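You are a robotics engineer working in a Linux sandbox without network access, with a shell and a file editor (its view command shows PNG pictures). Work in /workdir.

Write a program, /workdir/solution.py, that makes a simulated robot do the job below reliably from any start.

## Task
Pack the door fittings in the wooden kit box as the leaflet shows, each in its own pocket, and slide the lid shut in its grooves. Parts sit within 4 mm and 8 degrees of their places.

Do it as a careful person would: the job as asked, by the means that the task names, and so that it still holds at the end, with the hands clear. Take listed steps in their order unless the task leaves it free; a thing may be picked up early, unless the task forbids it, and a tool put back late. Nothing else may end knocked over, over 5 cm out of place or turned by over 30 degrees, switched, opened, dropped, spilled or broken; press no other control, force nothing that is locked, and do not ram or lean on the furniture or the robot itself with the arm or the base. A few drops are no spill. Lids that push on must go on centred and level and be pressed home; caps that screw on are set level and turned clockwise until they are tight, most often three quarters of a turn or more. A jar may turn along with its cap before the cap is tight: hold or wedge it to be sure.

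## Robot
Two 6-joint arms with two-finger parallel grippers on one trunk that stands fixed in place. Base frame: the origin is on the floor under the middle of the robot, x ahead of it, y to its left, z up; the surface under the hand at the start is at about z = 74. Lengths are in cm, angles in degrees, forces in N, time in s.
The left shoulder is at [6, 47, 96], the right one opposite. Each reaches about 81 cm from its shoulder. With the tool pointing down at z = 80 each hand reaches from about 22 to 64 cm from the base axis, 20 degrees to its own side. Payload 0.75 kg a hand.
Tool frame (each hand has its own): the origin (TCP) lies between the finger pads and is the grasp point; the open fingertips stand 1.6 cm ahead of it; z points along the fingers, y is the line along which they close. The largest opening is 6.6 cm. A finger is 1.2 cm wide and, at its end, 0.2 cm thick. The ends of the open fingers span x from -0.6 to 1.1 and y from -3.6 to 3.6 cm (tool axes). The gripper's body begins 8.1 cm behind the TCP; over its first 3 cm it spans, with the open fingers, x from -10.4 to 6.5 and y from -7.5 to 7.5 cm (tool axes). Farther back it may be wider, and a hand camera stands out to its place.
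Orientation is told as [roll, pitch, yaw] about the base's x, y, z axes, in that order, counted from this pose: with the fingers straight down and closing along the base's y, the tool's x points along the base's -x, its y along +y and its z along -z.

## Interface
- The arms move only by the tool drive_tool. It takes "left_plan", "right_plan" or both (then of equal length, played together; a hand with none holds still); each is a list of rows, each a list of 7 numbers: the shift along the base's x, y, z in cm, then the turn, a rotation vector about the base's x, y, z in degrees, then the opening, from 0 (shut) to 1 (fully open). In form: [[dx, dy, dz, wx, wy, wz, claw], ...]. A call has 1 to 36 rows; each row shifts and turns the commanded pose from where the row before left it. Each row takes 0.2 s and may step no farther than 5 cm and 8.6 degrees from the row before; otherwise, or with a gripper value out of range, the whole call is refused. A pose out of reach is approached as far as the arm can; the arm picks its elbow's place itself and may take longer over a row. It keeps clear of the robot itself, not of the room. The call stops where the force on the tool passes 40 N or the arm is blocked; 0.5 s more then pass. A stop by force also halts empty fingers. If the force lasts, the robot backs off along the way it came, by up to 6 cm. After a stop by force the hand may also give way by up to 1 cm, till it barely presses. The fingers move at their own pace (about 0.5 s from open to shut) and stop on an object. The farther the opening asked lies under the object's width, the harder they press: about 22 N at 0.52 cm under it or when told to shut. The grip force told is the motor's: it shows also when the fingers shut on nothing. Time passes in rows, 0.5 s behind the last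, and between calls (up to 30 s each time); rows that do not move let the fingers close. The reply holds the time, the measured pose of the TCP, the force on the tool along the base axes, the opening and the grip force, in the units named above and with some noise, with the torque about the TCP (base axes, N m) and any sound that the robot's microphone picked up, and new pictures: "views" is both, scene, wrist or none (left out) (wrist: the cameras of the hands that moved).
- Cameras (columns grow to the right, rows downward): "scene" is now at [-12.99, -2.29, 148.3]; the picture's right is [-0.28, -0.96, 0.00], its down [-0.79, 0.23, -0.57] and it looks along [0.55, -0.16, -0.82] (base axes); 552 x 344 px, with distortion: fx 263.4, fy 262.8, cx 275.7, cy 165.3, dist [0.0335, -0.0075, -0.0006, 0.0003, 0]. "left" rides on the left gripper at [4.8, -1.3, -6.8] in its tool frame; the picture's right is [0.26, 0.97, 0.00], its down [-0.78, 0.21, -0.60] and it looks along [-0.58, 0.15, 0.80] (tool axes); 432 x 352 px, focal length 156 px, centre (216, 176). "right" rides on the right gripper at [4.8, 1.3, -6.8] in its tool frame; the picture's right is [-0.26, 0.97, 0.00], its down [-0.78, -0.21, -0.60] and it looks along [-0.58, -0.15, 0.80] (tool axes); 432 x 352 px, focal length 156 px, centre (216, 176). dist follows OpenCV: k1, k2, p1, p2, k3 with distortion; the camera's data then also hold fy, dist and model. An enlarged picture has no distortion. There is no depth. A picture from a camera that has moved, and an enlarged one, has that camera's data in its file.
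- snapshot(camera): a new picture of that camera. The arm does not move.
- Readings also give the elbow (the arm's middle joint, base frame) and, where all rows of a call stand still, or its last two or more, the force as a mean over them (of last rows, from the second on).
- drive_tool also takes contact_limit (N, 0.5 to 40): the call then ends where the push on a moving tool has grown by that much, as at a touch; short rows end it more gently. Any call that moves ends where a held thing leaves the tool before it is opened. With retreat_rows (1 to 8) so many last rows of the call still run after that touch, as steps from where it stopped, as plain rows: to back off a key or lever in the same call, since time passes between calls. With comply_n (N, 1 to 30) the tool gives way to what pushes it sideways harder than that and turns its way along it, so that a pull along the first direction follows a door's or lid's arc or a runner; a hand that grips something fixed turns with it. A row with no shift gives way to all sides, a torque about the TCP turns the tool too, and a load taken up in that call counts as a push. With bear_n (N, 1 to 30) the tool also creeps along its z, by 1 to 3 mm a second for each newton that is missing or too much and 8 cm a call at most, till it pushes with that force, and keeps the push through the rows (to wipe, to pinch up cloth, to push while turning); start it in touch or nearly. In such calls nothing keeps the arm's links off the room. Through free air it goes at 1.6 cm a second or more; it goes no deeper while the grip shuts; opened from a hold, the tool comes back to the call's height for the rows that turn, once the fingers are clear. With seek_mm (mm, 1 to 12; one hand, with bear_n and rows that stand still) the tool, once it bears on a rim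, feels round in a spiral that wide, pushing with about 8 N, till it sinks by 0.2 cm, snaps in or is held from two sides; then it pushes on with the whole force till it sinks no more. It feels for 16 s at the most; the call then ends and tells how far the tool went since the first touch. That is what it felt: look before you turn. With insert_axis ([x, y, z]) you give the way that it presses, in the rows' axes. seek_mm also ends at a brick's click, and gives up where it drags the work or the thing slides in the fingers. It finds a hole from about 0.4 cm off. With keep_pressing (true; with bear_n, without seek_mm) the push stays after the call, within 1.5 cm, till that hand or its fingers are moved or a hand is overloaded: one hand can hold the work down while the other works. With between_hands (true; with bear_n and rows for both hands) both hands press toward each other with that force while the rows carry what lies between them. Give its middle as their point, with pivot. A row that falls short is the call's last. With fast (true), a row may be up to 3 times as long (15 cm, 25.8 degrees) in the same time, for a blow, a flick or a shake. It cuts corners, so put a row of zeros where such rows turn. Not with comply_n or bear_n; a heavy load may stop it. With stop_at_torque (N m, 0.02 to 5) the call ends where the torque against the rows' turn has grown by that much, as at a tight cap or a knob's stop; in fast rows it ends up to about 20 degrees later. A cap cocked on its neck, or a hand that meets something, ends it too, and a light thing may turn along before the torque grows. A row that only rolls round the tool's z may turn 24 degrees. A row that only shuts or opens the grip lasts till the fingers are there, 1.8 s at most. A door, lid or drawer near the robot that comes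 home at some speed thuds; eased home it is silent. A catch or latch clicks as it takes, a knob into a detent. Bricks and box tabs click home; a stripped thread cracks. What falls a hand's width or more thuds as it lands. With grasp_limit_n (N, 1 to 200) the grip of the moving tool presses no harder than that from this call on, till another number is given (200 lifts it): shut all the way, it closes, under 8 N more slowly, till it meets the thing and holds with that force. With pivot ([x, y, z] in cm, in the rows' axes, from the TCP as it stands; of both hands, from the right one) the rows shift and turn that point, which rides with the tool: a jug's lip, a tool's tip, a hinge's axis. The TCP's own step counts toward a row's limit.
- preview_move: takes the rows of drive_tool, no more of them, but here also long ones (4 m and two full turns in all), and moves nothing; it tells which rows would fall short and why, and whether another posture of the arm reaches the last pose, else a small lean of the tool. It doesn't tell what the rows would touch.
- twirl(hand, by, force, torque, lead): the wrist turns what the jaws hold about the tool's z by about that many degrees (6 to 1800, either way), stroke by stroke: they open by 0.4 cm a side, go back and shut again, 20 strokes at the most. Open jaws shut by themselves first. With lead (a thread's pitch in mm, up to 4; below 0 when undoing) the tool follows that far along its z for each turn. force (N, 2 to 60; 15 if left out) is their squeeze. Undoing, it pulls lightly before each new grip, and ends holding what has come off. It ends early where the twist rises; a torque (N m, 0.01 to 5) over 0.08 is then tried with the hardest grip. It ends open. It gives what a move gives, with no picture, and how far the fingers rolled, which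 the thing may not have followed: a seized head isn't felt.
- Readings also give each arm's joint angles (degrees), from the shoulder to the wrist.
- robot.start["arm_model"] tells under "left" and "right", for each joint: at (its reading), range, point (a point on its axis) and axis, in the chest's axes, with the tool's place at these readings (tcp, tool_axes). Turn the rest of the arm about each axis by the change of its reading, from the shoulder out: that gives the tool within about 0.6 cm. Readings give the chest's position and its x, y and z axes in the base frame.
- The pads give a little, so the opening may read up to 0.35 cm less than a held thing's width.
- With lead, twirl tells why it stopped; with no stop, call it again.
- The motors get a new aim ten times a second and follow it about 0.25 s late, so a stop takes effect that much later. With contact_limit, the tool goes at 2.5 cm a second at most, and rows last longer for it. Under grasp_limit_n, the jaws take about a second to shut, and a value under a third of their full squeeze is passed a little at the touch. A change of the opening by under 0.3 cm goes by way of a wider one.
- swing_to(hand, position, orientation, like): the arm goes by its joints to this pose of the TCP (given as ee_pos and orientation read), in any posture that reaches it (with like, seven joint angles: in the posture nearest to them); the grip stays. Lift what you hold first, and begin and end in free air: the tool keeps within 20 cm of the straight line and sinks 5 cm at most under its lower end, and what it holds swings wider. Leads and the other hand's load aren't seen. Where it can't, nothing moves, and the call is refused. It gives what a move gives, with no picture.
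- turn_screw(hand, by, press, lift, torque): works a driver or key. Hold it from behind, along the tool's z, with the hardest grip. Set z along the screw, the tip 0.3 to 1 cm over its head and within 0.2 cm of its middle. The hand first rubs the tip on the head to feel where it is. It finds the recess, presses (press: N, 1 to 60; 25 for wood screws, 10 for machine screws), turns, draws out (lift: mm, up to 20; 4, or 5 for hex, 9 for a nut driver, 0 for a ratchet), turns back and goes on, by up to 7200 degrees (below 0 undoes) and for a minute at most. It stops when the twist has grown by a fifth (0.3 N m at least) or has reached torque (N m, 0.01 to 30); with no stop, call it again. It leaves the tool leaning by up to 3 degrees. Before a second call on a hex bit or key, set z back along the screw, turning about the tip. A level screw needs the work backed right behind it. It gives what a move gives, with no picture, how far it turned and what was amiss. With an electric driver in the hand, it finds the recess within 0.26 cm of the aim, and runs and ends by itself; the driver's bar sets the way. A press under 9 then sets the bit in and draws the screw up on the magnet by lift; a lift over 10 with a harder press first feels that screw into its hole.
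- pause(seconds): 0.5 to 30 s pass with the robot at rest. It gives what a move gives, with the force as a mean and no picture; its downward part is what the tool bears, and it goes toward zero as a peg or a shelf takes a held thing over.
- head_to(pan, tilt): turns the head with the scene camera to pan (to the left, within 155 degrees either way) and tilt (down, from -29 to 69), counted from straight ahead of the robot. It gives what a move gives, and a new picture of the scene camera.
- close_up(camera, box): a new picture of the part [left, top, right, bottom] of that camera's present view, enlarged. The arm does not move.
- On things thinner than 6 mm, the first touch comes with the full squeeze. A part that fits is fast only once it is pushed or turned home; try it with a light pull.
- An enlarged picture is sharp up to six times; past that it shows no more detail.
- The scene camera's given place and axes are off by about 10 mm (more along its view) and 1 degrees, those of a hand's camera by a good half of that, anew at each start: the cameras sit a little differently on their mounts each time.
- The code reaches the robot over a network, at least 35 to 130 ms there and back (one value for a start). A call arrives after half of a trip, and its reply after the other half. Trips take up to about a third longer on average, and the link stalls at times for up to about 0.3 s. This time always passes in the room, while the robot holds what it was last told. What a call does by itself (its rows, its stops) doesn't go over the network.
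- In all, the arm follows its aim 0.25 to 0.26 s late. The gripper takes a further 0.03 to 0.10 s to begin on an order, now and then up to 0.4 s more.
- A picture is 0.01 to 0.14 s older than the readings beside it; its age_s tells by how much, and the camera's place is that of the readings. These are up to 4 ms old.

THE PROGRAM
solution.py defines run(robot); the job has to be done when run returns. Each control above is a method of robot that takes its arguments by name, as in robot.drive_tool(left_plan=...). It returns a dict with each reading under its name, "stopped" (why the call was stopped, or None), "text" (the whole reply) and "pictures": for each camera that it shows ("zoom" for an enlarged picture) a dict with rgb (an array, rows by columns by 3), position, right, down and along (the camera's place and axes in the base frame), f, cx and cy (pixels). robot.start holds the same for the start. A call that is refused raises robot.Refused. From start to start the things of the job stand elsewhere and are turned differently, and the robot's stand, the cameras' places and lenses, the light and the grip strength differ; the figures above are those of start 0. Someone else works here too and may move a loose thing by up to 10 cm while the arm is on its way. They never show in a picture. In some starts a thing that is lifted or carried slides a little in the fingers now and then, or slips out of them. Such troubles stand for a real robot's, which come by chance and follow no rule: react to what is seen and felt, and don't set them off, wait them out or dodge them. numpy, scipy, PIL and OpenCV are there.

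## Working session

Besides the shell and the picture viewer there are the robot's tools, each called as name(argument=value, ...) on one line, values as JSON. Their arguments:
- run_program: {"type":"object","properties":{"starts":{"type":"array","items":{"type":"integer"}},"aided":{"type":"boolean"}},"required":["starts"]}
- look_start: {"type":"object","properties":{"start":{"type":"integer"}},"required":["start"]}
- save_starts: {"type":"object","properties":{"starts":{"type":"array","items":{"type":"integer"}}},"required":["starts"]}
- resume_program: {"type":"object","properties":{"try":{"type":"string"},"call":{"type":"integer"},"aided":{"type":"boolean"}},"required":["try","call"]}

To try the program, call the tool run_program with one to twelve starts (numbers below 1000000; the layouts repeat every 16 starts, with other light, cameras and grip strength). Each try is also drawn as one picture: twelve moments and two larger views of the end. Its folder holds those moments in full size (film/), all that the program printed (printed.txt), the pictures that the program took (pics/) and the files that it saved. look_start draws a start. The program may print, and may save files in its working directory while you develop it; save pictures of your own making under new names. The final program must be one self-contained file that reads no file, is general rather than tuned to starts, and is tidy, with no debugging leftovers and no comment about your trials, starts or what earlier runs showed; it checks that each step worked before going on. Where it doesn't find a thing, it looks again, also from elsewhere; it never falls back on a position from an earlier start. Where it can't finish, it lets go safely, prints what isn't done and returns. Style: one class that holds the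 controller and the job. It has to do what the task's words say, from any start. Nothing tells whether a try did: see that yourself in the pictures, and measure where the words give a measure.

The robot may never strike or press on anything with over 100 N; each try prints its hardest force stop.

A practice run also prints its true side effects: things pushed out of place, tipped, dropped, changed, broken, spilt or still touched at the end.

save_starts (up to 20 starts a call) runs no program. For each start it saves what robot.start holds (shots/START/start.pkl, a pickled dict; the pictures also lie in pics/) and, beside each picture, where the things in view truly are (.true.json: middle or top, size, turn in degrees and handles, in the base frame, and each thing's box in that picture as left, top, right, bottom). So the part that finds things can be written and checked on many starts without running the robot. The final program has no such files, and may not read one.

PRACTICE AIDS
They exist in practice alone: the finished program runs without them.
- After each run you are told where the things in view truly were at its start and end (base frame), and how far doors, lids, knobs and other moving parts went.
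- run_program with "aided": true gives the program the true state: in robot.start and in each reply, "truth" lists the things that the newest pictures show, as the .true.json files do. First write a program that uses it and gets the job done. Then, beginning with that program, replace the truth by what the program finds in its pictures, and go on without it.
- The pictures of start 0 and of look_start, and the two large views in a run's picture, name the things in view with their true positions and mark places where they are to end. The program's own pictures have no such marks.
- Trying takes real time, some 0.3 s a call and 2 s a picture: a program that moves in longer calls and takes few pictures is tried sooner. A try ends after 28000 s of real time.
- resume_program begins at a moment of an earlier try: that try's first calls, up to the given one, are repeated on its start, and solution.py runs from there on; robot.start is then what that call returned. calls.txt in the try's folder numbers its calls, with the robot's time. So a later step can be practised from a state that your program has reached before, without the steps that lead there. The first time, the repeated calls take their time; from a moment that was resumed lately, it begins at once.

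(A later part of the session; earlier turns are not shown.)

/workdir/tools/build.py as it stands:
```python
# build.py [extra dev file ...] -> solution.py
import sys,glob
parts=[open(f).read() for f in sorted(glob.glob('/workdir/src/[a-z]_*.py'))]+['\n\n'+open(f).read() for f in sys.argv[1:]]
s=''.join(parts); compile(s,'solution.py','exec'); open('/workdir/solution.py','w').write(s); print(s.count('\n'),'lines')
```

View /tmp/a.png

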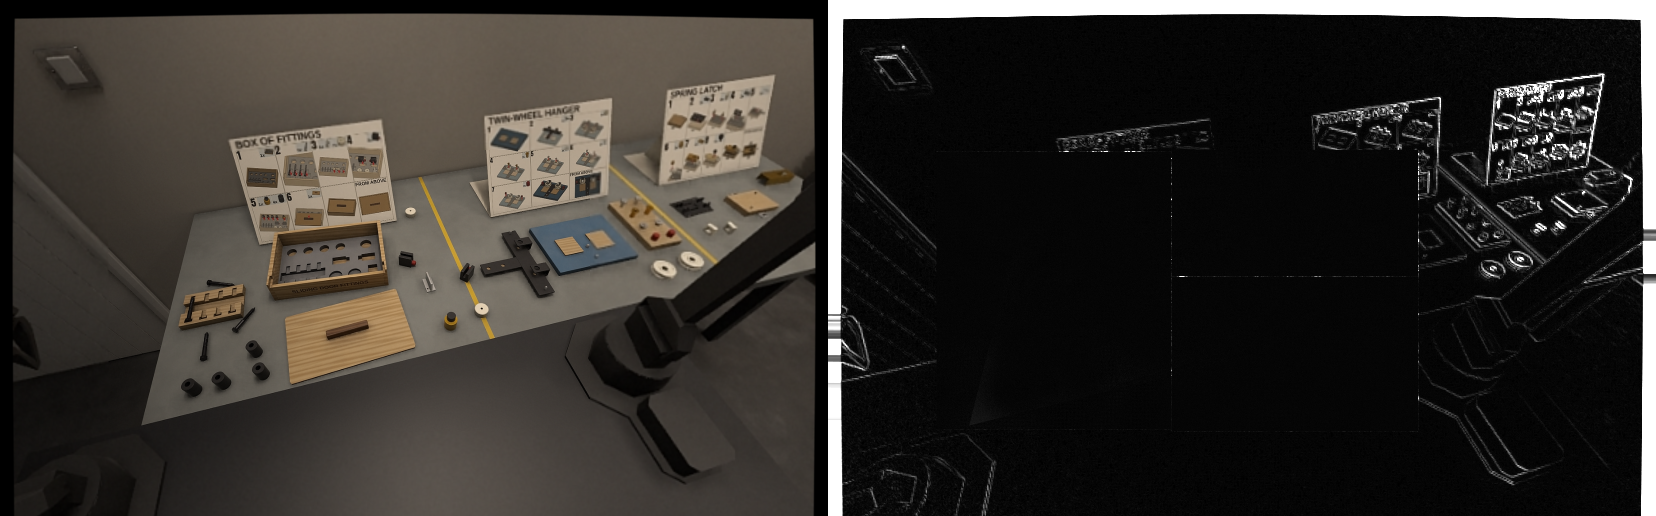

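```bash
cd /workdir && cat src/i_survey.py && sed -n 1,75p src/d_vision.py && grep -n "def overview" -A28 exp/src_ctx7/i_survey.py
```

```text
    def overview(self):
        """A sharp view of the work table, pieced together from enlarged pictures of the scene camera."""
        for arm in self.arms:
            self.park(arm)
        wide = self.panorama = View(self.robot.head_to(pan=-14, tilt=50)['pictures']['scene'])
        pixels = np.clip(wide.project(block(22, 80, -54, 50, TABLE_Z, TABLE_Z + 4)), 0, wide.size)
        (left, top), (right, bottom) = pixels.min(0), pixels.max(0)
        focal, size = 3 * wide.focal[0], 3 * wide.size
        rgb = soft = wide.redrawn(focal, size)
        columns, rows = np.linspace(left, right, 3), np.linspace(top, bottom, 3)
        for x0, x1 in zip(columns, columns[1:]):
            for y0, y1 in zip(rows, rows[1:]):
                box = np.clip([x0 - 3, y0 - 3, x1 + 3, y1 + 3], 0, np.tile(wide.size, 2))
                reply = self.robot.close_up(camera='scene', box=[int(edge) for edge in box])
                sharp = View(reply['pictures']['zoom'], wide.pose).redrawn(focal, size)
                shown = grown(sharp[..., 0] > 0, -3)
                sharp *= blurred(soft, shown, 30) / (blurred(sharp, shown, 30) + 0.1)
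                rgb = np.where(shown[..., None], sharp, rgb)
        return View({'rgb': rgb, 'f': focal, 'cx': size[0] / 2, 'cy': size[1] / 2}, wide.pose @ self.scene_error)

    def watch(self, points):
        """An enlarged view of some points from the scene camera."""
        pose = self.panorama.pose @ self.scene_error
        pixels = self.panorama.project(carry(self.panorama.pose @ inv(pose), points))
        box = np.clip(np.r_[pixels.min(0) - 7, pixels.max(0) + 7], 0, np.tile(self.panorama.size, 2))
        reply = self.robot.close_up(camera='scene', box=[int(edge) for edge in box])
        return View(reply['pictures']['zoom'], pose)

    def surroundings(self, thing):
        """The shapes and poses of all that may hide a thing from the scene camera, or stand behind it."""
        scene = [(other.kind.shape, other.pose) for other in self.things
                 if other is not thing and norm(other.place - thing.place) < (12 if other.kind.small else 30)]
        return scene + self.left.shapes() + self.right.shapes() + [(PLATFORM, np.eye(4))]

    def measure(self, view, thing, sizes):
        """Corrects a large thing's pose from a view of the scene camera."""
        fit = Fit([view], thing.kind.shape, thing.pose, spread_about(frame(thing.place), thing.pose, sizes),
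                  self.surroundings(thing))
        if fit.share < 0.45 or fit.found < 40:
            raise Trouble(f'the {thing.kind.name} is not where it was')
        thing.pose = fit.pose

    def check_unmoved(self, thing):
        """Makes sure with the scene camera that a large thing still stands where it did."""
        pose, corners = thing.pose, thing.corners
        self.measure(self.watch(corners), thing, (0.6, 0.6, 0.1, 0.2, 0.2, 2))
        moved, thing.pose = norm(thing.corners - corners).max(), pose
        if moved > 0.4:
            raise Trouble(f'the {thing.kind.name} has been moved')

    def align(self, view, things):
        """Learns how the scene camera truly sits, from things whose poses the hand cameras have measured."""
        fits = [Fit([view.around(thing.corners, 60)], thing.kind.shape, seen,
                    spread_about(view.pose, seen, (1, 1, 1.5, 1, 1, 1))) for thing, seen in things]
        floor = np.diag(np.repeat([0.05, 0.1], 3) ** 2)
        weights = [np.linalg.inv(np.linalg.cholesky(4 * np.linalg.inv(fit.information + np.eye(6)) + floor))
                   for fit in fits]

        def misses(error):
            change = view.pose @ inv(nudged(view.pose, error))
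            return np.concatenate([error / 1.5] + [weight @ gap(change @ thing.pose, fit.pose)
                                                   for (thing, _), fit, weight in zip(things, fits, weights)])

        error = least_squares(misses, np.zeros(6), loss='soft_l1').x
        self.scene_error = inv(view.pose) @ nudged(view.pose, error)

    def lacking(self, kind):
        wanted = sum(other is kind for other, _ in SEATS) if kind.small else 1
        return wanted - sum(thing.kind is kind for thing in self.things)

    def doubt(self, kind, place):
        """How unlikely a thing is at a place: beyond the yellow line, far back, or where it was sought in vain."""
        beyond = max(self.border - 6 - place[1], 0) + max(place[0] - 72, 0)
        in_vain = sum(other is kind and norm(spot - place) < 2.5 for other, spot in self.refuted)
        return (0.035 * beyond + 0.18 * min(in_vain, 2)) * kind.small

    def take_stock(self, top, kinds, any_way_up=False):
        """Checks the known things of some kinds against a view, and looks for those that are lacking."""
        for thing in sorted(self.things, key=lambda thing: (thing.kind.small, thing.seat is None)):
            if thing.kind in kinds and thing.seat is None and not top.hides(thing) and not top.confirms(thing):
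                self.things.remove(thing)
            elif thing.kind.small <= kinds[0].small:
                top.explain(thing.kind.shape, thing.pose, thing.kind is RACK or any_way_up and thing.kind is BOX)
        for group in [kinds] if kinds[0].small else zip(kinds):
            self.things += top.find([kind for kind in group for _ in range(self.lacking(kind))], self.doubt, any_way_up)
        if not self.lacking(BOX):
            self.move_box(self.box.pose)

    def move_box(self, pose):
        """Takes note of where the box stands. The parts in it go along with it."""
        self.box.pose = flat(*pose[:2, 3], TABLE_Z, yaw_of(pose))
        for thing in self.things:
            if thing.seat is not None:
                thing.pose = self.box.pose @ thing.seat

    def chart(self):
        """Maps what stands in the hands' way besides the known things."""
        for thing in self.things:
            self.whole.explain(thing.kind.shape, thing.pose)
        self.table = self.whole.with_values(self.whole.table)
        self.clutter = self.whole.with_values(self.whole.heights())
        self.clutter.values[(np.abs(self.clutter.spots()) < (PLATFORM_EDGE, 61.5)).all(-1)] = PLATFORM_TOP

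    def survey(self, parts=True, any_way_up=False):
        """Takes stock of the whole table with the scene camera. Returns the view."""
        view = self.overview()
        self.whole = TopView(view, (8, -125), (90, 58), 0.25)
        if self.whole.line.any():
            self.border = np.median(self.whole.points[self.whole.line][:, 1])
        self.take_stock(self.whole, LARGE)
        if parts:
            top = TopView(view, (18, -68), (84, 52), 0.15, self.whole.with_values(self.whole.table))
            self.take_stock(top, SMALL, any_way_up)
        self.chart()
        for kind in (BOX, LID):
            self.search(kind)
        return view

    def search(self, kind, places=None):
        """Looks down from the hands' cameras, at one place after another, till nothing of a kind is lacking."""
        everywhere = [(50, 38), (40, -6), (58, 20), (58, -30), (36, -42), (33, 22), (58, -4), (58, -50)]
        for place in places or sorted(everywhere, key=lambda place: (place[1] > 10) != (kind in (SCREW, SPACER))):
            if not self.lacking(kind):
                break
            arm = self.left if place[1] > 0 else self.right
            self.park(self.other(arm))
            middle = np.array(place[:2])
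            way = unit(middle - arm.shoulder[:2])
            tool = frame((*(middle - 3 * way), 90 if kind.small else 104), tool_axes(heading(way)))
            self.travel(arm, arm.raised(tool, 0), opening=6.6, look=True)
            half, cell = (18, 0.15) if kind.small else (40, 0.25)
            top = TopView(self.look(arm), middle - (half, half + 10), middle + half, cell, self.table)
            top.explain(fingers_shape(arm.opening), arm.pose, margin=60)
            self.take_stock(top, (kind,), True)
            self.chart()


# ---------------------------------------------------------------- pictures

def told_pose(picture):
    left, _, right = np.linalg.svd(np.array([picture[k] for k in ('right', 'down', 'along')], float).T)
    return frame(picture['position'], left @ right)


class View:
    """A picture and its camera, whose pose has the picture's right, down and along as axes."""

    def __init__(self, picture, pose=None):
        self.picture, self.pose = picture, told_pose(picture) if pose is None else pose
        self.focal = np.array([picture['f'], picture.get('fy', picture['f'])], float)
        self.centre = np.array([picture['cx'], picture['cy']], float)
        self.dist = picture.get('dist')
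        self.rgb = np.asarray(picture['rgb'], np.float32)
        self.size = np.array(self.rgb.shape[1::-1])
        red, _, blue = self.rgb.transpose(2, 0, 1)
        light = self.rgb.mean(2)
        grey = (light > np.percentile(light, 40)) & (np.abs(red - blue) < 0.3 * light)
        balance = np.median(red[grey] / blue[grey]) if grey.sum() > 500 else 1.08
        self.channels = np.dstack([light, red - balance * blue]).astype(np.float32)

    def around(self, points, margin=25):
        """The part of the view that shows some points."""
        pixels, part = self.project(points), copy.copy(self)
        low = np.clip(pixels.min(0) - margin, 0, self.size - 8).astype(int)
        high = np.clip(pixels.max(0) + margin, low + 8, self.size).astype(int)
        part.rgb, part.channels = (image[low[1]:high[1], low[0]:high[0]] for image in (self.rgb, self.channels))
        part.centre, part.size = self.centre - low, high - low
        return part

    def project(self, points):
        local = carry(inv(self.pose), points)
        xy = local[..., :2] / np.maximum(local[..., 2:], 0.05)
        if self.dist is not None:
            square = np.minimum((xy ** 2).sum(-1, keepdims=True), 4)
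            xy = xy * (1 + self.dist[0] * square + self.dist[1] * square ** 2)
        return xy * self.focal + self.centre

    def rays(self, pixels):
        xy = seen = (np.asarray(pixels, float) - self.centre) / self.focal
        for _ in range(0 if self.dist is None else 4):
            square = (xy ** 2).sum(-1, keepdims=True)
            xy = seen / (1 + self.dist[0] * square + self.dist[1] * square ** 2)
        return unit(np.concatenate([xy, np.ones_like(xy[..., :1])], -1) @ self.pose[:3, :3].T)

    def on_plane(self, pixels, z):
        rays = self.rays(pixels)
        return self.pose[:3, 3] + rays * ((z - self.pose[2, 3]) / np.minimum(rays[..., 2:], -0.01))

    def inside(self, pixels, margin=0.0):
        return ((pixels > margin) & (pixels < self.size - margin)).all(-1)

    def sample(self, pixels, image=None):
        image = self.channels if image is None else image
        places = (np.asarray(pixels) - 0.5).astype(np.float32)
        return cv2.remap(image, places[..., 0], places[..., 1], cv2.INTER_LINEAR, borderMode=cv2.BORDER_REPLICATE)

    def redrawn(self, focal, size):
        """The picture as a centred lens without distortion would show it. What it does not cover is zero."""
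        lenses = [np.array([[fx, 0, cx - 0.5], [0, fy, cy - 0.5], [0, 0, 1]])
                  for fx, fy, cx, cy in ((*self.focal, *self.centre), (focal, focal, *size / 2))]
        dist = np.zeros(5) if self.dist is None else np.array(self.dist, float)
        maps = cv2.initUndistortRectifyMap(lenses[0], dist, None, lenses[1], size.tolist(), cv2.CV_32FC1)
        return cv2.remap(self.rgb + 0.01, *maps, cv2.INTER_LINEAR)

    def slopes(self, blur):
        """Changes of both channels to the right and downward, against the brightness nearby."""
        soft = cv2.GaussianBlur(self.channels, (0, 0), blur)
        size = 2 * int(1.5 * blur + 1) + 1
        scale = (cv2.dilate(soft[..., 0], np.ones((size, size))) + 6)[..., None] / (2.5 * blur + 1)
        return np.dstack([np.gradient(soft, axis=1) / scale, np.gradient(soft, axis=0) / scale])
2:    def overview(self):
3-        """A sharp view of the work table, pieced together from enlarged pictures of the scene camera."""
4-        for arm in self.arms:
5-            self.park(arm)
6-        wide = self.panorama = View(self.robot.head_to(pan=-14, tilt=50)['pictures']['scene'])
7-        pixels = np.clip(wide.project(block(22, 80, -54, 50, TABLE_Z, TABLE_Z + 4)), 0, wide.size)
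8-        (left, top), (right, bottom) = pixels.min(0), pixels.max(0)
9-        focal, size = 3 * wide.focal[0], 3 * wide.size
10-        grid = (np.moveaxis(np.indices(size[::-1])[::-1], 0, -1) + 0.5 - size / 2) / focal
11-        points = carry(wide.pose, np.dstack([grid, np.ones(size[::-1])]))
12-        soft = wide.sample(wide.project(points), wide.rgb)
13-        rgb = soft.copy()
14-        columns, rows = np.linspace(left, right, 3), np.linspace(top, bottom, 3)
15-        for x0, x1 in zip(columns, columns[1:]):
16-            for y0, y1 in zip(rows, rows[1:]):
17-                box = np.clip([x0 - 3, y0 - 3, x1 + 3, y1 + 3], 0, np.tile(wide.size, 2))
18-                reply = self.robot.close_up(camera='scene', box=[int(edge) for edge in box])
19-                tile = View(reply['pictures']['zoom'], wide.pose)
20-                pixels = grid * tile.focal + tile.centre
21-                shown = tile.inside(pixels, 2)
22-                sharp = tile.sample(pixels, tile.rgb)
23-                rgb[shown] = (sharp * blurred(soft, shown, 30) / (blurred(sharp, shown, 30) + 0.1))[shown]
24-        return View({'rgb': rgb, 'f': focal, 'cx': size[0] / 2, 'cy': size[1] / 2}, wide.pose @ self.scene_error)
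25-
26-    def watch(self, points):
27-        """An enlarged view of some points from the scene camera."""
28-        pose = self.panorama.pose @ self.scene_error
29-        pixels = self.panorama.project(carry(self.panorama.pose @ inv(pose), points))
30-        box = np.clip(np.r_[pixels.min(0) - 7, pixels.max(0) + 7], 0, np.tile(self.panorama.size, 2))
```

```bash
cd /workdir && cp -r src exp/src_ctx8 && python3 tools/build.py exp/dev.py exp/e7.py && cat exp/dev.py exp/e7.py && awk 'length>120{print FILENAME": "FNR}' src/*.py
```

```text
2460 lines
import sys, pickle, time, json, os, io, traceback
np.set_printoptions(suppress=True,precision=2,linewidth=190)
CFG=json.load(open('/workdir/dev.json'))
OUT=open('out.txt','w'); os.makedirs('dbg',exist_ok=True)
class Rec:
    def __init__(s,robot): s.r=robot; s.start=robot.start; s.Refused=robot.Refused; s.log=[]; s.n=0; s.last=robot.start; s.truth=robot.start.get('truth')
    def __getattr__(s,n):
        f=getattr(s.r,n)
        def g(**kw):
            r=f(**kw); s.n+=1; s.log.append((s.n,n,kw,{k:v for k,v in r.items() if k!='pictures'}))
            if 'left_ee_pos' in r: s.last=r
            if r.get('truth'): s.truth=r['truth']
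            if r['stopped']: say('  STOP',r['stopped'])
            return r
        return g
R=None
def say(*a): print(f"[{R.n} {R.last['t']:.0f}]",*a,file=OUT); OUT.flush()
KINDS=[BOX,LID,RACK,SCREW,GUIDE,DISC,STOP,WAX,SPACER]
class PK(pickle.Pickler):
    def persistent_id(s,o):
        if isinstance(o,Kind): return ('k',KINDS.index(o))
        if isinstance(o,type) and globals().get(o.__name__) is o and o.__module__==__name__: return ('c',o.__name__)
class UP_(pickle.Unpickler):
    def persistent_load(s,p): return KINDS[p[1]] if p[0]=='k' else globals()[p[1]]
def small(v): return dict({k:x for k,x in v.picture.items() if k!='rgb'},rgb=np.clip(v.rgb+.5,0,255).astype(np.uint8)),v.pose
_Fit=Fit; FITS=[0]
class Fit(_Fit):
    def __init__(s,views,shape,guess,spread,others=(),**kw):
        t0=time.process_time(); super().__init__(views,shape,guess,spread,others,**kw); FITS[0]+=1
        name=lambda sh:next((KINDS.index(k) for k in KINDS if k.shape is sh),None)
        n=name(shape); s.tag=f"{R.n:03d}_{FITS[0]:03d}_{'fingers' if n is None else KINDS[n].name.split()[-1]}"
        if CFG.get('fits',1) and tuple(views[0].size)==views[0].picture['rgb'].shape[1::-1] and views[0].size[0]<600 and sys._getframe(1).f_code.co_name!='fitted':
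            op=lambda sh:-1 if sh is HAND_BULK else -2 if sh is FOREARM_BULK else -3 if sh is PLATFORM else 2*sh.pieces[0].corners[:,1].min()
            pickle.dump(([small(v) for v in views],n if n is not None else float(op(shape)),guess,s.spread,[(name(sh) if name(sh) is not None else float(op(sh)),p) for sh,p in others],s.pose),open(f'dbg/{s.tag}.pkl','wb'))
            say('    fit',s.tag,f'{s.share:.2f}',s.found,gap(s.pose,guess))
def kind_of(t): return ([x for x in KINDS if x.name in t['name']]+[None])[0]
def slim(w):
    w=copy.copy(w); w.view=w.rgb=None; w.scene=[]; w.points=np.float32(w.points); w.values=np.uint8(w.values); w.light=None; return w
def checkpoint(k,*extra):
    PK(open(f'dbg/ck{R.n}.pkl','wb')).dump(({a:(slim(b) if a=='whole' else b) for a,b in k.__dict__.items() if a not in('robot','picture','trouble','calibrate','make_room')},extra)); say('CK',R.n,*[e for e in extra if isinstance(e,(str,int))])
def traced(name,show=None):
    f=getattr(KitPacker,name)
    def g(self,*a,**kw):
        r=f(self,*a,**kw)
        if show: say('  '+name,show(self,r,*a))
        return r
    setattr(KitPacker,name,g)
tilt=lambda T:int(angle_between(T[:3,2],-UP))
traced('grip',lambda s,r,arm,th,seen,m:f"{th.kind.name} at {th.place} {arm.side} cost {m.cost:.1f} tilt {tilt(arm.pose)} final {m.final} op {m.opening:.1f}->{arm.opening} held-plan {gap(arm.held,inv(m.grip))}")
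traced('settle',lambda s,r,arm,goal,*a:f"miss(tool) {gap(goal,arm.pose)[:3]@goal[:3,:3]} {gap(goal,arm.pose)[3:]}")
_ov=KitPacker.overview
def _overview(self,*a):
    v=_ov(self,*a); p,pose=small(v); cv2.imwrite(f'dbg/over{R.n}.png',p.pop('rgb')[:,:,::-1]); pickle.dump((p,pose),open(f'dbg/over{R.n}.pkl','wb')); return v
KitPacker.overview=_overview
def true_of(k,thing):
    T=[t for t in (R.truth or []) if kind_of(t) is thing.kind]
    return min(T,key=lambda t:norm(np.array(t['centre'])-thing.place)) if T else None
def report(k):
    o=[]
    for th in k.things:
        t=true_of(k,th)
        if t and th.seat is None:
            e=norm((th.place-t['centre'])[:2]); o.append(f"{th.kind.name.split()[-1]}:{e:.1f}"+(str(th.place) if e>1.5 else ''))
    say('stock',' '.join(o),'lacking',[(x.name,k.lacking(x)) for x in KINDS if k.lacking(x)])
def told_true(s,r,arm,th,seat,*a):
    t=true_of(s,th); bx=true_of(s,s.box); o=f"{th.kind.name} seated {th.seat is not None}"
    if t and bx: o+=f" TRUE {carry(inv(flat(*bx['centre'][:2],74,bx['yaw'])),t['centre'])-seat[:3,3]} yaw {wrap(t['yaw']-bx['yaw']):.0f} tilt {t['tilt']}"
    return o
traced('inspect',told_true)
traced('lid_spot',lambda s,r,*a:f"{r[:2,3]} {yaw_of(r):.0f} inland {s.inland().at(r[:3,3]):.1f} room {s.elbow_room([s.lid]).at(carry(r,LID.shape.corners)).min():.1f}")
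def told_lid(s,r,*a):
    t=true_of(s,s.lid); bx=true_of(s,s.box); L=s.lid_in_box(); o=f"nose {carry(L,(0,8.9,0))-(0,-9.4,LEDGE)} rot {rotvec(L)} box {s.box.place[:2]} {yaw_of(s.box.pose):.1f}"
    if t and bx: o+=f" TRUE {carry(inv(flat(*bx['centre'][:2],74,bx['yaw'])),t['centre'])+(0,18.3,-1.2-LEDGE)} {t['yaw']-bx['yaw']} {t['tilt']}"
    return o
traced('watch_lid',told_lid)
traced('set_down',lambda s,r,arm,goal:f"{goal[:3,3]} {yaw_of(goal):.0f}")
traced('search',lambda s,r,kind,*a:f"{kind.name} lacking {s.lacking(kind)}")
_T=Trouble
class Trouble(_T):
    def __init__(s,m):
        super().__init__(m); say('TROUBLE',m,'in',[f.name for f in traceback.extract_stack()[-5:-1]])
def blank(R):
    if not CFG.get('ck'): return KitPacker(R)
    k=KitPacker.__new__(KitPacker); k.robot=R; k.picture=None; return k
def resume(k):
    d,extra=UP_(open(CFG['ck'],'rb')).load(); k.refuted=[]; k.border=-np.inf; k.__dict__.update(d); [setattr(t,'snags',getattr(t,'snags',0)) for t in k.things]; [setattr(t,'seat',min((x for _,x in SEATS),key=lambda x:norm(x[:3,3]-t.seat[:3,3]))) for t in k.things if t.seat is not None and t.kind.small]; R.n=int(CFG['ck'].split('ck')[-1][:-4]); return extra
def run(robot):
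    global R
    R=Rec(robot); t0=time.time()
    try: main(R)
    except BaseException: say(traceback.format_exc()[-900:]); print('EXC',traceback.format_exc()[-150:])
    finally: pickle.dump(R.log,open('dbg/log.pkl','wb')); say('END real',round(time.time()-t0),'cpu',round(time.process_time()),'MB',__import__('resource').getrusage(0).ru_maxrss//1024)
def told_packing(s,r):
    bx=true_of(s,s.box); o=[]
    if not bx: return ''
    for kind,seat in SEATS:
        B=flat(*bx['centre'][:2],74,yaw_of(s.box.pose)); T=[t for t in R.truth if kind_of(t) is kind]
        if not T: o.append(kind.name+' unseen'); continue
        t=min(T,key=lambda t:norm(carry(inv(B),t['centre'])-seat[:3,3])); e=carry(inv(B),t['centre'])-seat[:3,3]
        if norm(e)>.3 or t['tilt']>5: o.append(f"{kind.name} {e} tilt {t['tilt']}")
    return f"empty {len(s.empty_seats())} TRUE-OFF {o}"
traced('check_packing',told_packing)
_sink=KitPacker.sink
def sink(s,arm,tool,rim,lowest):
    h=gap(arm.pose,tool); n=R.n; r=_sink(s,arm,tool,rim,lowest); t=true_of(s,arm.load); bx=true_of(s,s.box)
    say('  sink',arm.load.kind.name.split()[-1],r,R.n-n,'hover',h[:2],'end',gap(arm.pose,tool),f'rim {rim:.2f} lift {lowest}',[round(l[3][arm.side+'_ee_pos'][2]-R.last[arm.side+'_ee_pos'][2],2) for l in R.log[n-R.n:-1]] if R.n>n+1 else [],'Fz',arm.force[2],'tilt',t and t['tilt']); return r
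KitPacker.sink=sink
_sits=KitPacker.sits
def sits(kind,pose,seat,*a):
    r=_sits(kind,pose,seat,*a); j=1 if kind is SCREW else 2; say('  sits',r,pose[:3,3]-seat[:3,3],int(wrap(angle_between(pose[:3,j],seat[:3,j]),180))); return r
KitPacker.sits=staticmethod(sits)

traced('plan_drag',lambda s,r,arm,th:f"{r[0][:3,3]} tilt {tilt(r[0])} way {r[1]}")
traced('drag',lambda s,r,arm,th:f"{th.kind.name} {th.place}")
traced('free_up',lambda s,r,th:f"{th.kind.name} {th.place}")
traced('recover',lambda s,r:report(s) or '')
_pack=KitPacker.pack
def pack(s,kind,seat):
    if not s.missed and not any(a.load for a in s.arms): checkpoint(s,'pack')
    return _pack(s,kind,seat)
KitPacker.pack=pack
_cl=KitPacker.close_lid
def close_lid(s):
    if not s.missed and not any(a.load for a in s.arms): checkpoint(s,'lid')
    return _cl(s)
KitPacker.close_lid=close_lid
_mr=KitPacker.make_room
def make_room(s):
    if s.stand is None and not s.missed and not any(a.load for a in s.arms): report(s); checkpoint(s,'room')
    return _mr(s)
KitPacker.make_room=make_room
def main(R):
    k=blank(R)
    if CFG.get('ck'):
        k.stand=k.trouble=k.stuck=None; k.mishaps=0
        stage=resume(k)[0]; k.trouble=None
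        k.calibrate=lambda:None
        if stage!='room': 
            k.stand=k.box.pose if k.stand is None else k.stand
            first=[1]; mr=k.make_room
            k.make_room=lambda:first.pop() if first else mr()
    if k.work(): say('DONE')
    else: k.give_up(); say('GAVE UP')
src/j_handling.py: 314
src/l_closing.py: 50
```

```bash
cd /workdir && cat src/h_control.py src/j_handling.py
```

```text
# ---------------------------------------------------------------- the controller and the job

class Trouble(Exception):
    """A step did not go as it should."""


def eased(length, pace):
    """The parts of a way that are done after each row, with a gentle start and a gentler end."""
    done = [0.0]
    while done[-1] < length:
        done.append(done[-1] + min(pace, 0.4 * pace + done[-1], 0.55 * (length - done[-1]) + 0.06 * pace))
    return np.minimum(np.array(done[1:] or [1.0]) / max(length, 1e-9), 1.0)


class KitPacker:
    """Drives the robot through the job."""
    SAFE_Z = TABLE_Z + BOX_TOP + 1.6
    MOST_MISHAPS = 40

    def __init__(self, robot):
        self.robot = robot
        self.left, self.right = self.arms = [Arm(side, robot.start) for side in ('left', 'right')]
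        self.panorama = self.whole = self.table = self.clutter = self.picture = None
        self.stand = self.trouble = self.stuck = None
        self.things, self.missed, self.refuted = [], [], []
        self.scene_error, self.border, self.mishaps = np.eye(4), -np.inf, 0

    def only(self, kind):
        for thing in self.things:
            if thing.kind is kind:
                return thing
        raise Trouble(f'the {kind.name} is not to be seen')

    def other(self, arm):
        return self.right if arm is self.left else self.left

    @property
    def box(self):
        return self.only(BOX)

    @property
    def lid(self):
        return self.only(LID)

    # ------------------------------------------------------------ moving

    def send(self, arm, aims, look=False, **options):
        """Leads the arm's aim through rows of joints. Returns the robot's last reply."""
        rows, poses = [], arm.forward(np.vstack([arm.aim, aims]))
        for here, there in zip(poses, poses[1:]):
            step = gap(there, here)
            parts = int(max(norm(step[:3]) / 4.95, norm(step[3:]) / 8.5)) + 1
            rows += [[*map(float, step / parts), arm.claw]] * parts
        arm.aim = aims[-1]
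        for first in range(0, len(rows), 36):
            views = 'wrist' if look and first + 36 >= len(rows) else 'none'
            reply = self.robot.drive_tool(**{arm.side + '_plan': rows[first:first + 36]}, views=views, **options)
            for each in self.arms:
                each.read(reply)
            if reply['stopped']:
                arm.aim = arm.joints + arm.sag(arm.joints)
                break
        self.picture = reply['pictures'].get(arm.side)
        return reply

    def follow(self, arm, path, free=True, opening=None, **options):
        """Takes the true joints along a path, leading each by its friction.

        Unless the way is free, something may hold the tool back. The jaws go to a new opening first.
        """
        left_at, ways, aims = arm.joints, np.zeros(6), []
        if opening is not None and abs(opening - 6.6 * arm.claw) > 0.05:
            arm.claw, aims = min(opening / 6.6, 1.0), [arm.aim] * 3
        for joints in path - arm.offsets:
            moving = np.abs(joints - left_at) > STILL
            ways = np.where(moving, np.sign(joints - left_at), ways)
            left_at = np.where(moving, joints, left_at)
            aims.append(joints + arm.sag(joints) + ways * arm.play(joints))
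        start = arm.joints
        stopped = self.send(arm, np.array(aims), **options)['stopped']
        if stopped:
            raise Trouble(stopped)
        if free:
            arm.reckon_aim(np.where(np.abs(arm.joints - start) > STILL, ways, 0))

    def shove(self, arm, shift):
        """Carries a move a little further. No joint is led anew, so that none turns back."""
        stopped = self.send(arm, arm.inverse(shifted(arm.forward(arm.aim), shift)[None]))['stopped']
        if stopped:
            raise Trouble(stopped)

    def line(self, arm, goal, pace=3.0, start=None):
        """True joints along the straight way of the tool to a pose."""
        start = arm.pose if start is None else start
        step = gap(goal, start)
        parts = eased(max(norm(step[:3]), 0.56 * norm(step[3:])), pace)
        return arm.inverse(np.array([arm.raised(nudged(start, part * step), 0) for part in parts]))

    def arc(self, arm, goal, start):
        """True joints along the way on which they all turn evenly and the tool does not dip."""
        ends = arm.inverse(np.array([start, goal]))
        sketch = arm.forward(ends[0] + np.outer(np.linspace(0, 1, 13), ends[1] - ends[0]))
        steps = np.array([gap(b, a) for a, b in zip(sketch, sketch[1:])])
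        parts = eased(12 * max(norm(steps[:, :3]).max(), 0.56 * norm(steps[:, 3:]).max()), 4.3)
        poses = arm.forward(ends[0] + np.outer(parts, ends[1] - ends[0]))
        poses[:, 2, 3] = start[2, 3] + parts * (goal[2, 3] - start[2, 3])
        return arm.inverse(np.array([arm.raised(self.aloft(arm, pose), 0) for pose in poses]))

    def aloft(self, arm, pose):
        """A tool pose raised till the hand and its load clear all that stands on the table."""
        height = self.SAFE_Z + (2 if arm.load is not None and not arm.load.kind.small else 0)
        return shifted(pose, UP * max(height - arm.skin(pose)[:, 2].min(), 0))

    def travel(self, arm, goal, **options):
        """Takes the tool up, over and down to a pose."""
        start, over = self.aloft(arm, arm.pose), self.aloft(arm, goal)
        legs = [self.line(arm, start)] if start[2, 3] > arm.pose[2, 3] + 0.3 else []
        legs.append(self.arc(arm, arm.raised(over, 0), arm.raised(start, 0)))
        if over[2, 3] > goal[2, 3] + 0.01:
            legs.append(self.line(arm, goal, start=over))
        self.follow(arm, np.vstack(legs), **options)

    def settle(self, arm, goal, within):
        """Corrects small misses of a pose, till they are within those given for the tool's axes or it is held up."""
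        above = np.inf
        for _ in range(3):
            miss = gap(goal, arm.pose)
            if (np.abs(miss[:3] @ goal[:3, :3]) < within).all() or miss[2] < -0.8:
                return
            if 0.1 < 0.7 * above < -miss[2] or (miss[2] < 0 and arm.force[2] > 13):
                return
            above = -miss[2] if miss[2] < -0.1 else np.inf
            self.follow(arm, self.line(arm, goal, 1.5))

    def set_opening(self, arm, opening):
        """Moves the jaws while the arm pushes in no direction."""
        arm.claw = float(np.clip(opening / 6.6, 0, 1))
        return self.send(arm, np.array([arm.joints + arm.sag(arm.joints)] * 2))

    def park(self, arm):
        """Takes a hand out of the way, and out of the scene camera's view of the table."""
        place = (20, 48, 106) if arm is self.left else (-4, -86, 103)
        if norm(arm.pose[:3, 3] - place) > 4:
            self.travel(arm, frame(place, tool_axes(heading(place - arm.shoulder))))

    # ------------------------------------------------------------ looking

    def look(self, arm):
        """The hand camera's view, from the picture that came with the last move or from a new one."""
        if self.picture is None:
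            self.send(arm, np.array([arm.aim]), look=True)
        picture, self.picture = self.picture, None
        return View(picture, arm.camera)

    def look_closer(self, arm, wide, point, zoom):
        """An enlarged picture around a point of a wide view."""
        half = wide.size / (2 * zoom)
        middle = np.clip(wide.project(point), half, wide.size - half)
        box = [int(round(edge)) for edge in np.r_[middle - half, middle + half]]
        return View(self.robot.close_up(camera=arm.side, box=box)['pictures']['zoom'], wide.pose)

    def backdrop(self, arm, thing, correction=np.eye(4)):
        """The shapes and poses of all that may hide a thing from a hand camera, or stand behind it."""
        scene = [(other.kind.shape, correction @ other.pose) for other in self.things
                 if other is not thing and other is not arm.load and norm(other.place - thing.place) < 26]
        if arm.load not in (None, thing):
            scene.append((arm.load.kind.shape, arm.pose @ arm.held))
        return scene + [(fingers_shape(arm.opening), arm.pose)]

    def calibrate(self):
        """Shows the box and the lid to all cameras, the hands' from several sides, to learn the robot's errors."""
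        calibration, self.things, self.scene_error = Calibration(self.arms), [], np.eye(4)
        overview = self.survey(parts=False)
        marks = [(thing, calibration.mark(thing.pose)) for thing in (self.box, self.lid)]
        rough, sighted = {thing: thing.pose for thing, _ in marks}, []
        for arm in self.arms:
            bearing, good = heading(self.lid.place - arm.shoulder), 0
            for ahead, aside, z, turn, lean in ((0, 10, 94, 0, 10), (6, 10, 89, 35, 15), (2, 12, 88, -55, 0),
                                                (4, 10, 87, -125, -10), (-3, 12, 86, 115, 10),
                                                (6, 6, 88, 5, 32), (2, 8, 85, 45, -15)):
                goal = frame((self.lid.place[0] + ahead, aside * arm.sign, z),
                             tool_axes(bearing + arm.sign * turn, lean))
                self.travel(arm, arm.raised(self.aloft(arm, goal), 0), opening=6.6, look=True)
                view, doubt = self.look(arm), (1.0, 0.7, 0.5, 0.3)[min(good, 3)]
                for thing, mark in marks:
                    spread = spread_about(arm.pose, thing.pose, doubt * np.repeat([1.2, 2.5], 3))
                    fit = Fit([view], thing.kind.shape, thing.pose, spread, self.backdrop(arm, thing))
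                    if fit.share > 0.6 and fit.found > 100:
                        calibration.add(arm, mark, fit)
                        sighted.append(thing)
                        good += 1
                if good:
                    calibration.solve()
                    for thing, mark in marks:
                        thing.pose = calibration.place(mark)
            if good < 5:
                raise Trouble(f'the {arm.side} camera does not find the box and the lid')
            view = View(view.picture, arm.camera)
            close = self.look_closer(arm, view, arm.pose[:3, 3], 2)
            fit = Fit([view, close], fingers_shape(arm.opening), arm.pose,
                      spread_about(arm.pose, arm.pose, (0.1, 0.1, 0.15, 0.5, 0.5, 1.0)))
            if fit.share > 0.5:
                calibration.add_fingers(arm, fit)
                calibration.solve()
            self.park(arm)
        for thing, mark in marks:
            thing.pose = calibration.place(mark)
        rough = {thing: pose for thing, pose in rough.items() if sighted.count(thing) > 2}
        self.align(overview, rough.items())
        for thing in rough:
            self.check_unmoved(thing)
        self.survey()

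    # ------------------------------------------------------------ planning

    def ground(self, thing, middle, half=20.0):
        """The heights round a place, leaving one thing out."""
        others = [other for other in self.things if other is not thing and norm(other.place - middle) < half + 25]
        return Ground(others, self.clutter, middle, half)

    def site(self, thing, poses, grip=None, fussy=1.0, half=20.0):
        """What it would cost to hold a thing at these poses: with any grip, or with one arm's present one."""
        kind, poses = thing.kind, np.array(poses)
        ground = self.ground(thing, poses[:, :3, 3].mean(0), half)
        if grip is None:
            return Site(self.arms, poses[:, None] @ kind.turns, kind.grips, kind.widths, ground, fussy)
        return Site([grip], poses[:, None] @ kind.turns, inv(grip.held)[None], np.array([grip.opening]), ground, fussy)

    def elbow_room(self, ignored, barred=()):
        """A chart of the distances from the barred areas and from all things but the ignored ones."""
        taken = np.uint8(self.clutter.values > TABLE_Z + 1)
        for outline in [thing.corners for thing in self.things if thing not in ignored] + list(barred):
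            cells = np.round((outline[:, 1::-1] - self.clutter.low[::-1]) / self.clutter.cell).astype(np.int32)
            cv2.fillConvexPoly(taken, cv2.convexHull(cells), 1)
        return self.clutter.with_values(self.clutter.cell * ndimage.distance_transform_edt(taken == 0))

    def inland(self):
        """A chart of the distances from the table's edge."""
        return self.table.with_values(self.table.cell * ndimage.distance_transform_edt(self.table.values))

    def free_spots(self, thing, room):
        """Spots with room for a part, near either arm or between the two: first roomy ones, then tight ones."""
        spots = room.spots()
        enough = (room.values > min(thing.kind.radius + 1.2, 3.0)) & (spots[..., 1] > -50)
        spots, cramp = spots[enough], np.maximum(6.5 - room.values[enough], 0)
        left, right = (norm(spots - arm.shoulder[:2]) for arm in self.arms)
        chosen = []
        for weight in (2.5, 0.5):
            for reach in (np.abs(left - 45), np.abs(right - 45), np.maximum(left, right),
                          np.maximum(left - 6, right + 6), np.maximum(left + 6, right - 6), left):
                demerit = (reach + weight * cramp + 0.1 * norm(spots - thing.place[:2])
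                           + sum(1000 * (norm(spots - spot) < 3.5) for spot in chosen))
                if len(spots) and demerit.min() < 500:
                    chosen.append(spots[demerit.argmin()])
        return chosen

    def stages(self, thing, barred=(), grip=None):
        """Places on the table where a part can be put down."""
        kind, sites = thing.kind, []
        room = self.table.with_values(np.minimum(self.elbow_room([thing], barred).values, self.inland().values))
        present = max(kind.rests, key=lambda rest: ((rest @ kind.turns)[:, 2, :3] @ thing.pose[2, :3]).max())
        rests = [kind.rests[0]] + ([] if present is kind.rests[0] else [present])
        for x, y in self.free_spots(thing, room):
            poses = [flat(x, y, TABLE_Z, yaw) @ rest for rest in rests
                     for yaw in range(0, 360, 360 if kind.axis == 2 and rest[2, 2] == 1 else 30)]
            poses = [pose for pose in poses if room.at(carry(pose, kind.shape.corners)).min() > 1.0]
            if poses:
                sites.append(self.site(thing, poses, grip))
        return sites

    def plan(self, thing, end, stages=()):
        """The best move. As a last resort the jaws come down askew, and turn the part as they shut."""
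        kind, ground = thing.kind, self.ground(thing, thing.place)
        for skew in (0,) if kind.axis == 2 or not stages else (0, 15, -15, 30, -30):
            poses = nudged(thing.pose, np.r_[np.zeros(5), skew]) @ kind.turns
            start = Site(self.arms, poses[None], kind.grips, kind.widths + abs(skew) / 12, ground)
            move = Move(self.arms, kind, start, end, stages)
            move.cost += abs(skew) / 3
            if skew == 0 or move.cost < best.cost:
                best = move
            if best.cost < 20:
< truncated lines 284-294 >
...P) < 3 and abs(seen[2, 3] - TABLE_Z - rest[2, 3]) < 0.45:
                    return frame((*seen[:2, 3], TABLE_Z + rest[2, 3]),
                                 rot(np.degrees(np.cross(upright, UP))) @ seen[:3, :3])
        return seen

    @staticmethod
    def match(view, kind, guess, spreads, others, lead=0.08):
        """Fits a thing near a guess. A fit with a wider spread is believed only where it has a clear lead."""
        best = None
        for spread in spreads:
            fit = Fit([view], kind.shape, guess, spread, others)
            if best is None or (fit.share > best.share + lead and fit.found > 0.8 * best.found):
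                best = fit
            if best.share > 0.93 - lead:
                break
        return best

    def slot_of(self, thing):
        """The pose of a screw in the slot of the screw rest in which it seems to lie, if there is one."""
        for rack in self.things:
            if rack.kind is RACK and thing.kind is SCREW:
                for slot in (rack.pose @ frame((x, -0.15, 2.0)) for x in RACK_SPOTS):
                    if norm(slot[:3, 3] - thing.place) < 1.5 and abs(slot[:3, 1] @ thing.pose[:3, 1]) > 0.97:
                        return slot
        return None

    def sight(self, arm, thing, wide, doubt=1.0, closely=True):
        """Finds a thing in the hand camera's view near where it is thought to be. Returns the pose seen."""
        kind, slot = thing.kind, self.slot_of(thing)
        closely &= kind.small
        view = self.look_closer(arm, wide, thing.place, 2.2 if kind is SCREW else 3) if closely else wide
        turn = 0.01 if len(kind.yaws(thing.pose, 15)) == 1 else 5 if kind.small else 1
        tilts = (2.5, 10) if kind.small and thing.corners[:, 2].min() > TABLE_Z + 0.3 else (0.5,)
        guesses, fits = [thing.pose], []
        if slot is not None:
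            guesses, tilts, turn, doubt = [slot], (0.5,), 2, 0.4
        elif closely and kind in (SCREW, STOP):
            back = thing.pose[:3, 0] * (kind is STOP)
            guesses.append(nudged(thing.pose, np.r_[-back, 180 * (thing.pose[:3, 2] if kind is STOP else UP)]))
        for guess in guesses:
            spreads = [spread_about(frame(thing.place), guess,
                                    (0.5 * doubt, 0.5 * doubt, 0.17 + 0.04 * tilt, tilt, tilt, turn * doubt))
                       for tilt in tilts]
            fits.append(self.match(view, kind, guess, spreads, self.backdrop(arm, thing)))
        fit = max(fits, key=lambda fit: fit.share + (3 * fit.redness(kind.shape.pieces[-1]) if kind is STOP else 0))
        if fit.share < 0.4 or fit.found < 25:
            raise Trouble(f'the {kind.name} is not where it was')
        seen = kind.levelled(fit.pose)
        thing.pose = self.rested(kind, seen)
        return seen

    @contextlib.contextmanager
    def or_missing(self, thing):
        """If the steps within fail, the thing has to be looked for anew."""
        try:
            yield
        except Trouble:
            self.refuted.append((thing.kind, thing.place))
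            self.miss(thing, thing.place)
            raise

    def miss(self, thing, place):
        self.things = [other for other in self.things if other is not thing]
        self.missed.append((thing.kind, place))

    def sight_neighbours(self, arm, thing, wide):
        """Corrects the poses of the loose things that the fingers will come near."""
        for other in sorted(self.things, key=lambda other: other.kind.small):
            if (other is not thing and other.seat is None and thing.kind.small and other.kind not in (BOX, LID)
                    and norm(other.place - thing.place) < other.kind.radius + 5.5):
                with contextlib.suppress(Trouble):
                    self.sight(arm, other, wide, closely=False)

    def lookout(self, arm, thing, tool):
        """The pose above a grip from which the open hand sees the thing without touching anything."""
        ground = self.ground(None, thing.place)
        tool = shifted(tool, UP * max(ground.lift(carry(tool, hand_at(6.6))) + 1.2, 4.0))
        return arm.raised(tool, 0)

    def examine(self, arm, thing, tool):
        """Looks at a thing and its neighbours from above a pose of the tool. Returns the pose seen."""
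        self.park(self.other(arm))
        self.travel(arm, self.lookout(arm, thing, tool), opening=6.6, look=True)
        wide = self.look(arm)
        self.sight_neighbours(arm, thing, wide)
        with self.or_missing(thing):
            return self.sight(arm, thing, wide)

    def take(self, thing, end, stages=()):
        """Looks at a thing from close by and grips it so that it can go on to the end. Returns the move."""
        move, seen, arm = self.plan(thing, end, stages), None, None
        for _ in range(4):
            if not np.isfinite(move.cost):
                self.stuck = thing
                raise Trouble(f'there is no way to grip the {thing.kind.name}')
            tool = move.start @ move.grip
            if arm is move.arm and norm(gap(tool, arm.pose)[3:]) < 32 and norm(gap(tool, arm.pose)[:2]) < 3:
                break
            arm = move.arm
            seen = self.examine(arm, thing, tool)
            move = self.plan(thing, end, stages)
        else:
            raise Trouble(f'no steady view of the {thing.kind.name}')
        seen = seen @ inv(thing.pose) @ move.start
        with self.or_missing(thing):
            self.grip(arm, thing, seen, move)
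        return move

    def grip(self, arm, thing, seen, move):
        """Lowers the hand round a thing at the pose seen and shuts it."""
        tool = seen @ move.grip
        spare = move.opening - move.width
        above = shifted(tool, UP * (arm.pose[2, 3] - tool[2, 3]))
        path = np.vstack([self.line(arm, above, 2.0), self.line(arm, tool, 1.5, above)])
        self.follow(arm, path, opening=move.opening)
        self.settle(arm, tool, (0.3, 0.3 * spare, 0.17))
        if arm.pose[2, 3] > tool[2, 3] + 0.45:
            raise Trouble(f'the fingers do not get round the {thing.kind.name}')
        self.set_opening(arm, 0)
        if not -0.45 < arm.opening - move.width < 0.3:
            raise Trouble(f'the fingers missed the {thing.kind.name}')
        planned = inv(move.grip)
        arm.load, arm.width = thing, arm.opening
        arm.held = nudged(planned, gap(inv(arm.pose) @ seen, planned) * [1, 0, 1, 0, 1, 0])

    def check_grip(self, arm, wide):
        """Measures how the part lies in the fingers."""
        thing = arm.load
        thing.pose, pinch = arm.pose @ arm.held, arm.pose @ frame(PINCH)
        zoom = 1.6 if thing.kind is SCREW else 2.5
        view = wide if thing.kind is LID else self.look_closer(arm, wide, thing.place, zoom)
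        spreads = [spread_about(pinch, thing.pose, sizes)
                   for sizes in ((0.06, 0.02, 0.06, 0.3, 1.2, 0.4), (0.5, 0.05, 0.5, 1, 12, 2))]
        fit = self.match(view, thing.kind, thing.pose, spreads, self.backdrop(arm, thing))
        if fit.share > 0.42 and fit.found > 25:
            thing.pose, arm.held = fit.pose, inv(arm.pose) @ fit.pose

    def let_go(self, arm, look=False):
        """Opens the jaws a little and lifts the hand clear of what it held. For a look they then open wide."""
        thing, arm.load = arm.load, None
        thing.pose = arm.pose @ arm.held
        self.set_opening(arm, arm.opening + SLACK + 0.15)
        self.rise(arm)
        if look:
            arm.claw = 1.0
            self.send(arm, np.array([arm.aim] * 2), look=True)

    def rise(self, arm):
        """Lifts the hand straight up, if need be in a second go."""
        try:
            self.follow(arm, self.line(arm, self.aloft(arm, arm.pose)))
        except Trouble:
            self.follow(arm, self.line(arm, self.aloft(arm, arm.pose)))

    def set_down(self, arm, goal):
        """Carries the load to a pose on the table and leaves it there."""
        thing = arm.load
        self.travel(arm, self.aloft(arm, goal @ inv(arm.held)), look=thing.kind.small)
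        if thing.kind.small:
            self.check_grip(arm, self.look(arm))
        tool = goal @ inv(arm.held)
        self.follow(arm, self.line(arm, shifted(tool, -0.25 * UP), 2.0), free=False)
        if arm.pose[2, 3] > tool[2, 3] + 0.1:
            self.follow(arm, self.line(arm, shifted(tool, -0.5 * UP), 1.0), free=False)
        self.let_go(arm)
        thing.pose = self.rested(thing.kind, thing.pose)

    def move_aside(self, thing, barred=()):
        """Puts a part down elsewhere on the table, outside the barred areas."""
        ends = self.stages(thing, barred)
        if not ends:
            raise Trouble(f'there is no room for the {thing.kind.name}')
        move = self.take(thing, min(ends, key=lambda end: self.plan(thing, end).cost + 2 * end.costs.min()))
        self.set_down(move.arm, move.goal)

    def plan_drag(self, arm, thing):
        """The tool's pose with its tip on top of a part, and the way along which it can draw it into the open."""
        ground, corners = self.ground(thing, thing.place), thing.corners
        own = Ground([thing], self.clutter.with_values(0 * self.clutter.values), thing.place, 5)
        ways = np.c_[np.vstack([circle(0, 0, length, 12) for length in (2.5, 4.5)]), np.zeros(24)]
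        demerits = []
        for way in ways:
            heights = ground.grown[1][ground.cells(corners + np.multiply.outer((0.25, 0.5, 0.75, 1), way)[:, None])]
            demerits.append(100 * np.maximum(heights - corners[:, 2].min() - 0.3, 0).mean()
                            + min(self.site(thing, [shifted(thing.pose, way)], half=18).costs.min(), 25)
                            + 0.5 * norm(thing.place + way - arm.shoulder)
                            + 100 * (self.inland().at(thing.place + way) < thing.kind.radius + 1))
        tips = [thing.place + along * thing.pose[:3, 1] for along in ((0, -2, 2) if thing.kind is SCREW else (0,))]
        bearing = heading(thing.place - arm.shoulder)
        tools = np.array([frame(tip * [1, 1, 0] + UP * own.grown[1][own.cells(tip)] - axes @ (PINCH + 0.2 * UP), axes)
                          for tip in tips for turn in range(0, 360, 15) for lean in (-52, -43, -34, -18, 0, 18, 34, 43, 52)
                          for axes in [tool_axes(bearing + turn, lean)]])
        places = np.array([[frame(way)] for way in np.vstack([np.zeros(3), ways])])
        costs = Site([arm], places, tools, np.full(len(tools), -SLACK), ground).costs[0]
        costs = costs[0] + costs[1:] + np.array(demerits)[:, None]
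        if not np.isfinite(costs.min()):
            raise Trouble(f'there is no way to touch the {thing.kind.name}')
        way, tool = np.unravel_index(costs.argmin(), costs.shape)
        return tools[tool], ways[way]

    def drag(self, arm, thing):
        """Draws a part a little way, with the fingertips on top of it."""
        tool, way = self.plan_drag(arm, thing)
        self.travel(arm, self.lookout(arm, thing, tool), opening=0.0)
        self.follow(arm, self.line(arm, shifted(tool, 0.3 * UP), 1.5))
        self.settle(arm, shifted(tool, 0.3 * UP), (0.15, 0.15, 0.2))
        down = shifted(tool, -0.3 * UP)
        self.miss(thing, thing.place + way)
        self.follow(arm, np.vstack([self.line(arm, down, 0.6), self.line(arm, shifted(down, way), 0.6, down)]),
                    free=False)
        self.rise(arm)

    def free_up(self, thing):
        """Takes a close look at a part that cannot be gripped. Then takes a neighbour away, or draws the part out."""
        arm = min(self.arms, key=lambda arm: norm(thing.place - arm.shoulder))
        way = (thing.place - arm.shoulder)[:2]
        self.examine(arm, thing, frame(thing.place, tool_axes(heading(way), np.clip(2.5 * (norm(way) - 54), 0, 40))))
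        thing.snags += 1
        if thing.snags == 1 and np.isfinite(self.site(thing, [thing.pose]).costs.min()):
            return None
        loose = [other for other in self.things if other is not thing and other.kind.small and other.seat is None]
        for distance, other in sorted(((norm(thing.corners[:, None] - other.corners).min(), other) for other in loose),
                                      key=lambda pair: pair[0]):
            if distance < 3 and np.isfinite(self.site(other, [other.pose]).costs.min()):
                return self.move_aside(other, [thing.place + block(-6, 6, -6, 6, 0, 1)])
        return self.drag(arm, thing)

    def free_hand(self, arm):
        """After a mishap: puts down what the hand still holds, and lifts it clear."""
        thing = arm.load
        if thing is not None:
            thing.pose = arm.pose @ arm.held
            aside, depth, rise = self.nose() if thing.kind is LID else np.zeros(3)
            if thing.kind is BOX or thing.seat is not None and (depth > 10 or arm.opening < 0.5 * arm.width):
                return self.let_go(arm)
        if thing is not None and arm.opening < 0.5 * arm.width:
            arm.load = None
            self.miss(thing, arm.pose[:3, 3])
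        elif thing is not None:
            within = abs(aside) < 1.5 and 0 < depth < 11 and rise < 2
            clear = shifted(arm.pose, -(depth + 1) * self.box.pose[:3, 1] * within)
            self.follow(arm, np.vstack([self.line(arm, clear, 1.2),
                                        self.line(arm, self.aloft(arm, clear), start=clear)]))
            thing.pose, thing.seat, thing.snags = arm.pose @ arm.held, None, thing.snags + 1
            sites = (self.stages(thing, grip=arm) if thing.kind.small else
                     [self.site(thing, [self.lid_spot(self.box.corners)], arm, half=32)])
            if not sites:
                raise Trouble(f'there is no room for the {thing.kind.name}')
            site = min(sites, key=lambda site: site.costs.min())
            self.set_down(arm, site.pose(0, site.costs[0, :, 0].argmin(), 0))
        elif arm.claw == 0:
            self.set_opening(arm, arm.opening + SLACK)
        self.rise(arm)

    def recover(self):
        """Frees the hands and takes stock anew, first where something has gone missing."""
        for arm in self.arms:
            self.free_hand(arm)
        stuck, self.stuck = self.stuck, None
        if stuck in self.things and stuck.kind.small:
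            self.free_up(stuck)
        while self.missed:
            kind, place = self.missed.pop()
            if kind.small:
                self.search(kind, [place])
        self.survey(any_way_up=True)
        self.trouble = None

    def persist(self, step, *details):
        """Does a step, and after each mishap recovers and does it again. Tells whether it was done."""
        for _ in range(min(8, self.MOST_MISHAPS - self.mishaps)):
            try:
                if self.trouble:
                    self.recover()
                step(*details)
                return True
            except (Trouble, self.robot.Refused) as trouble:
                self.trouble, self.mishaps = trouble, self.mishaps + 1
        return False
```

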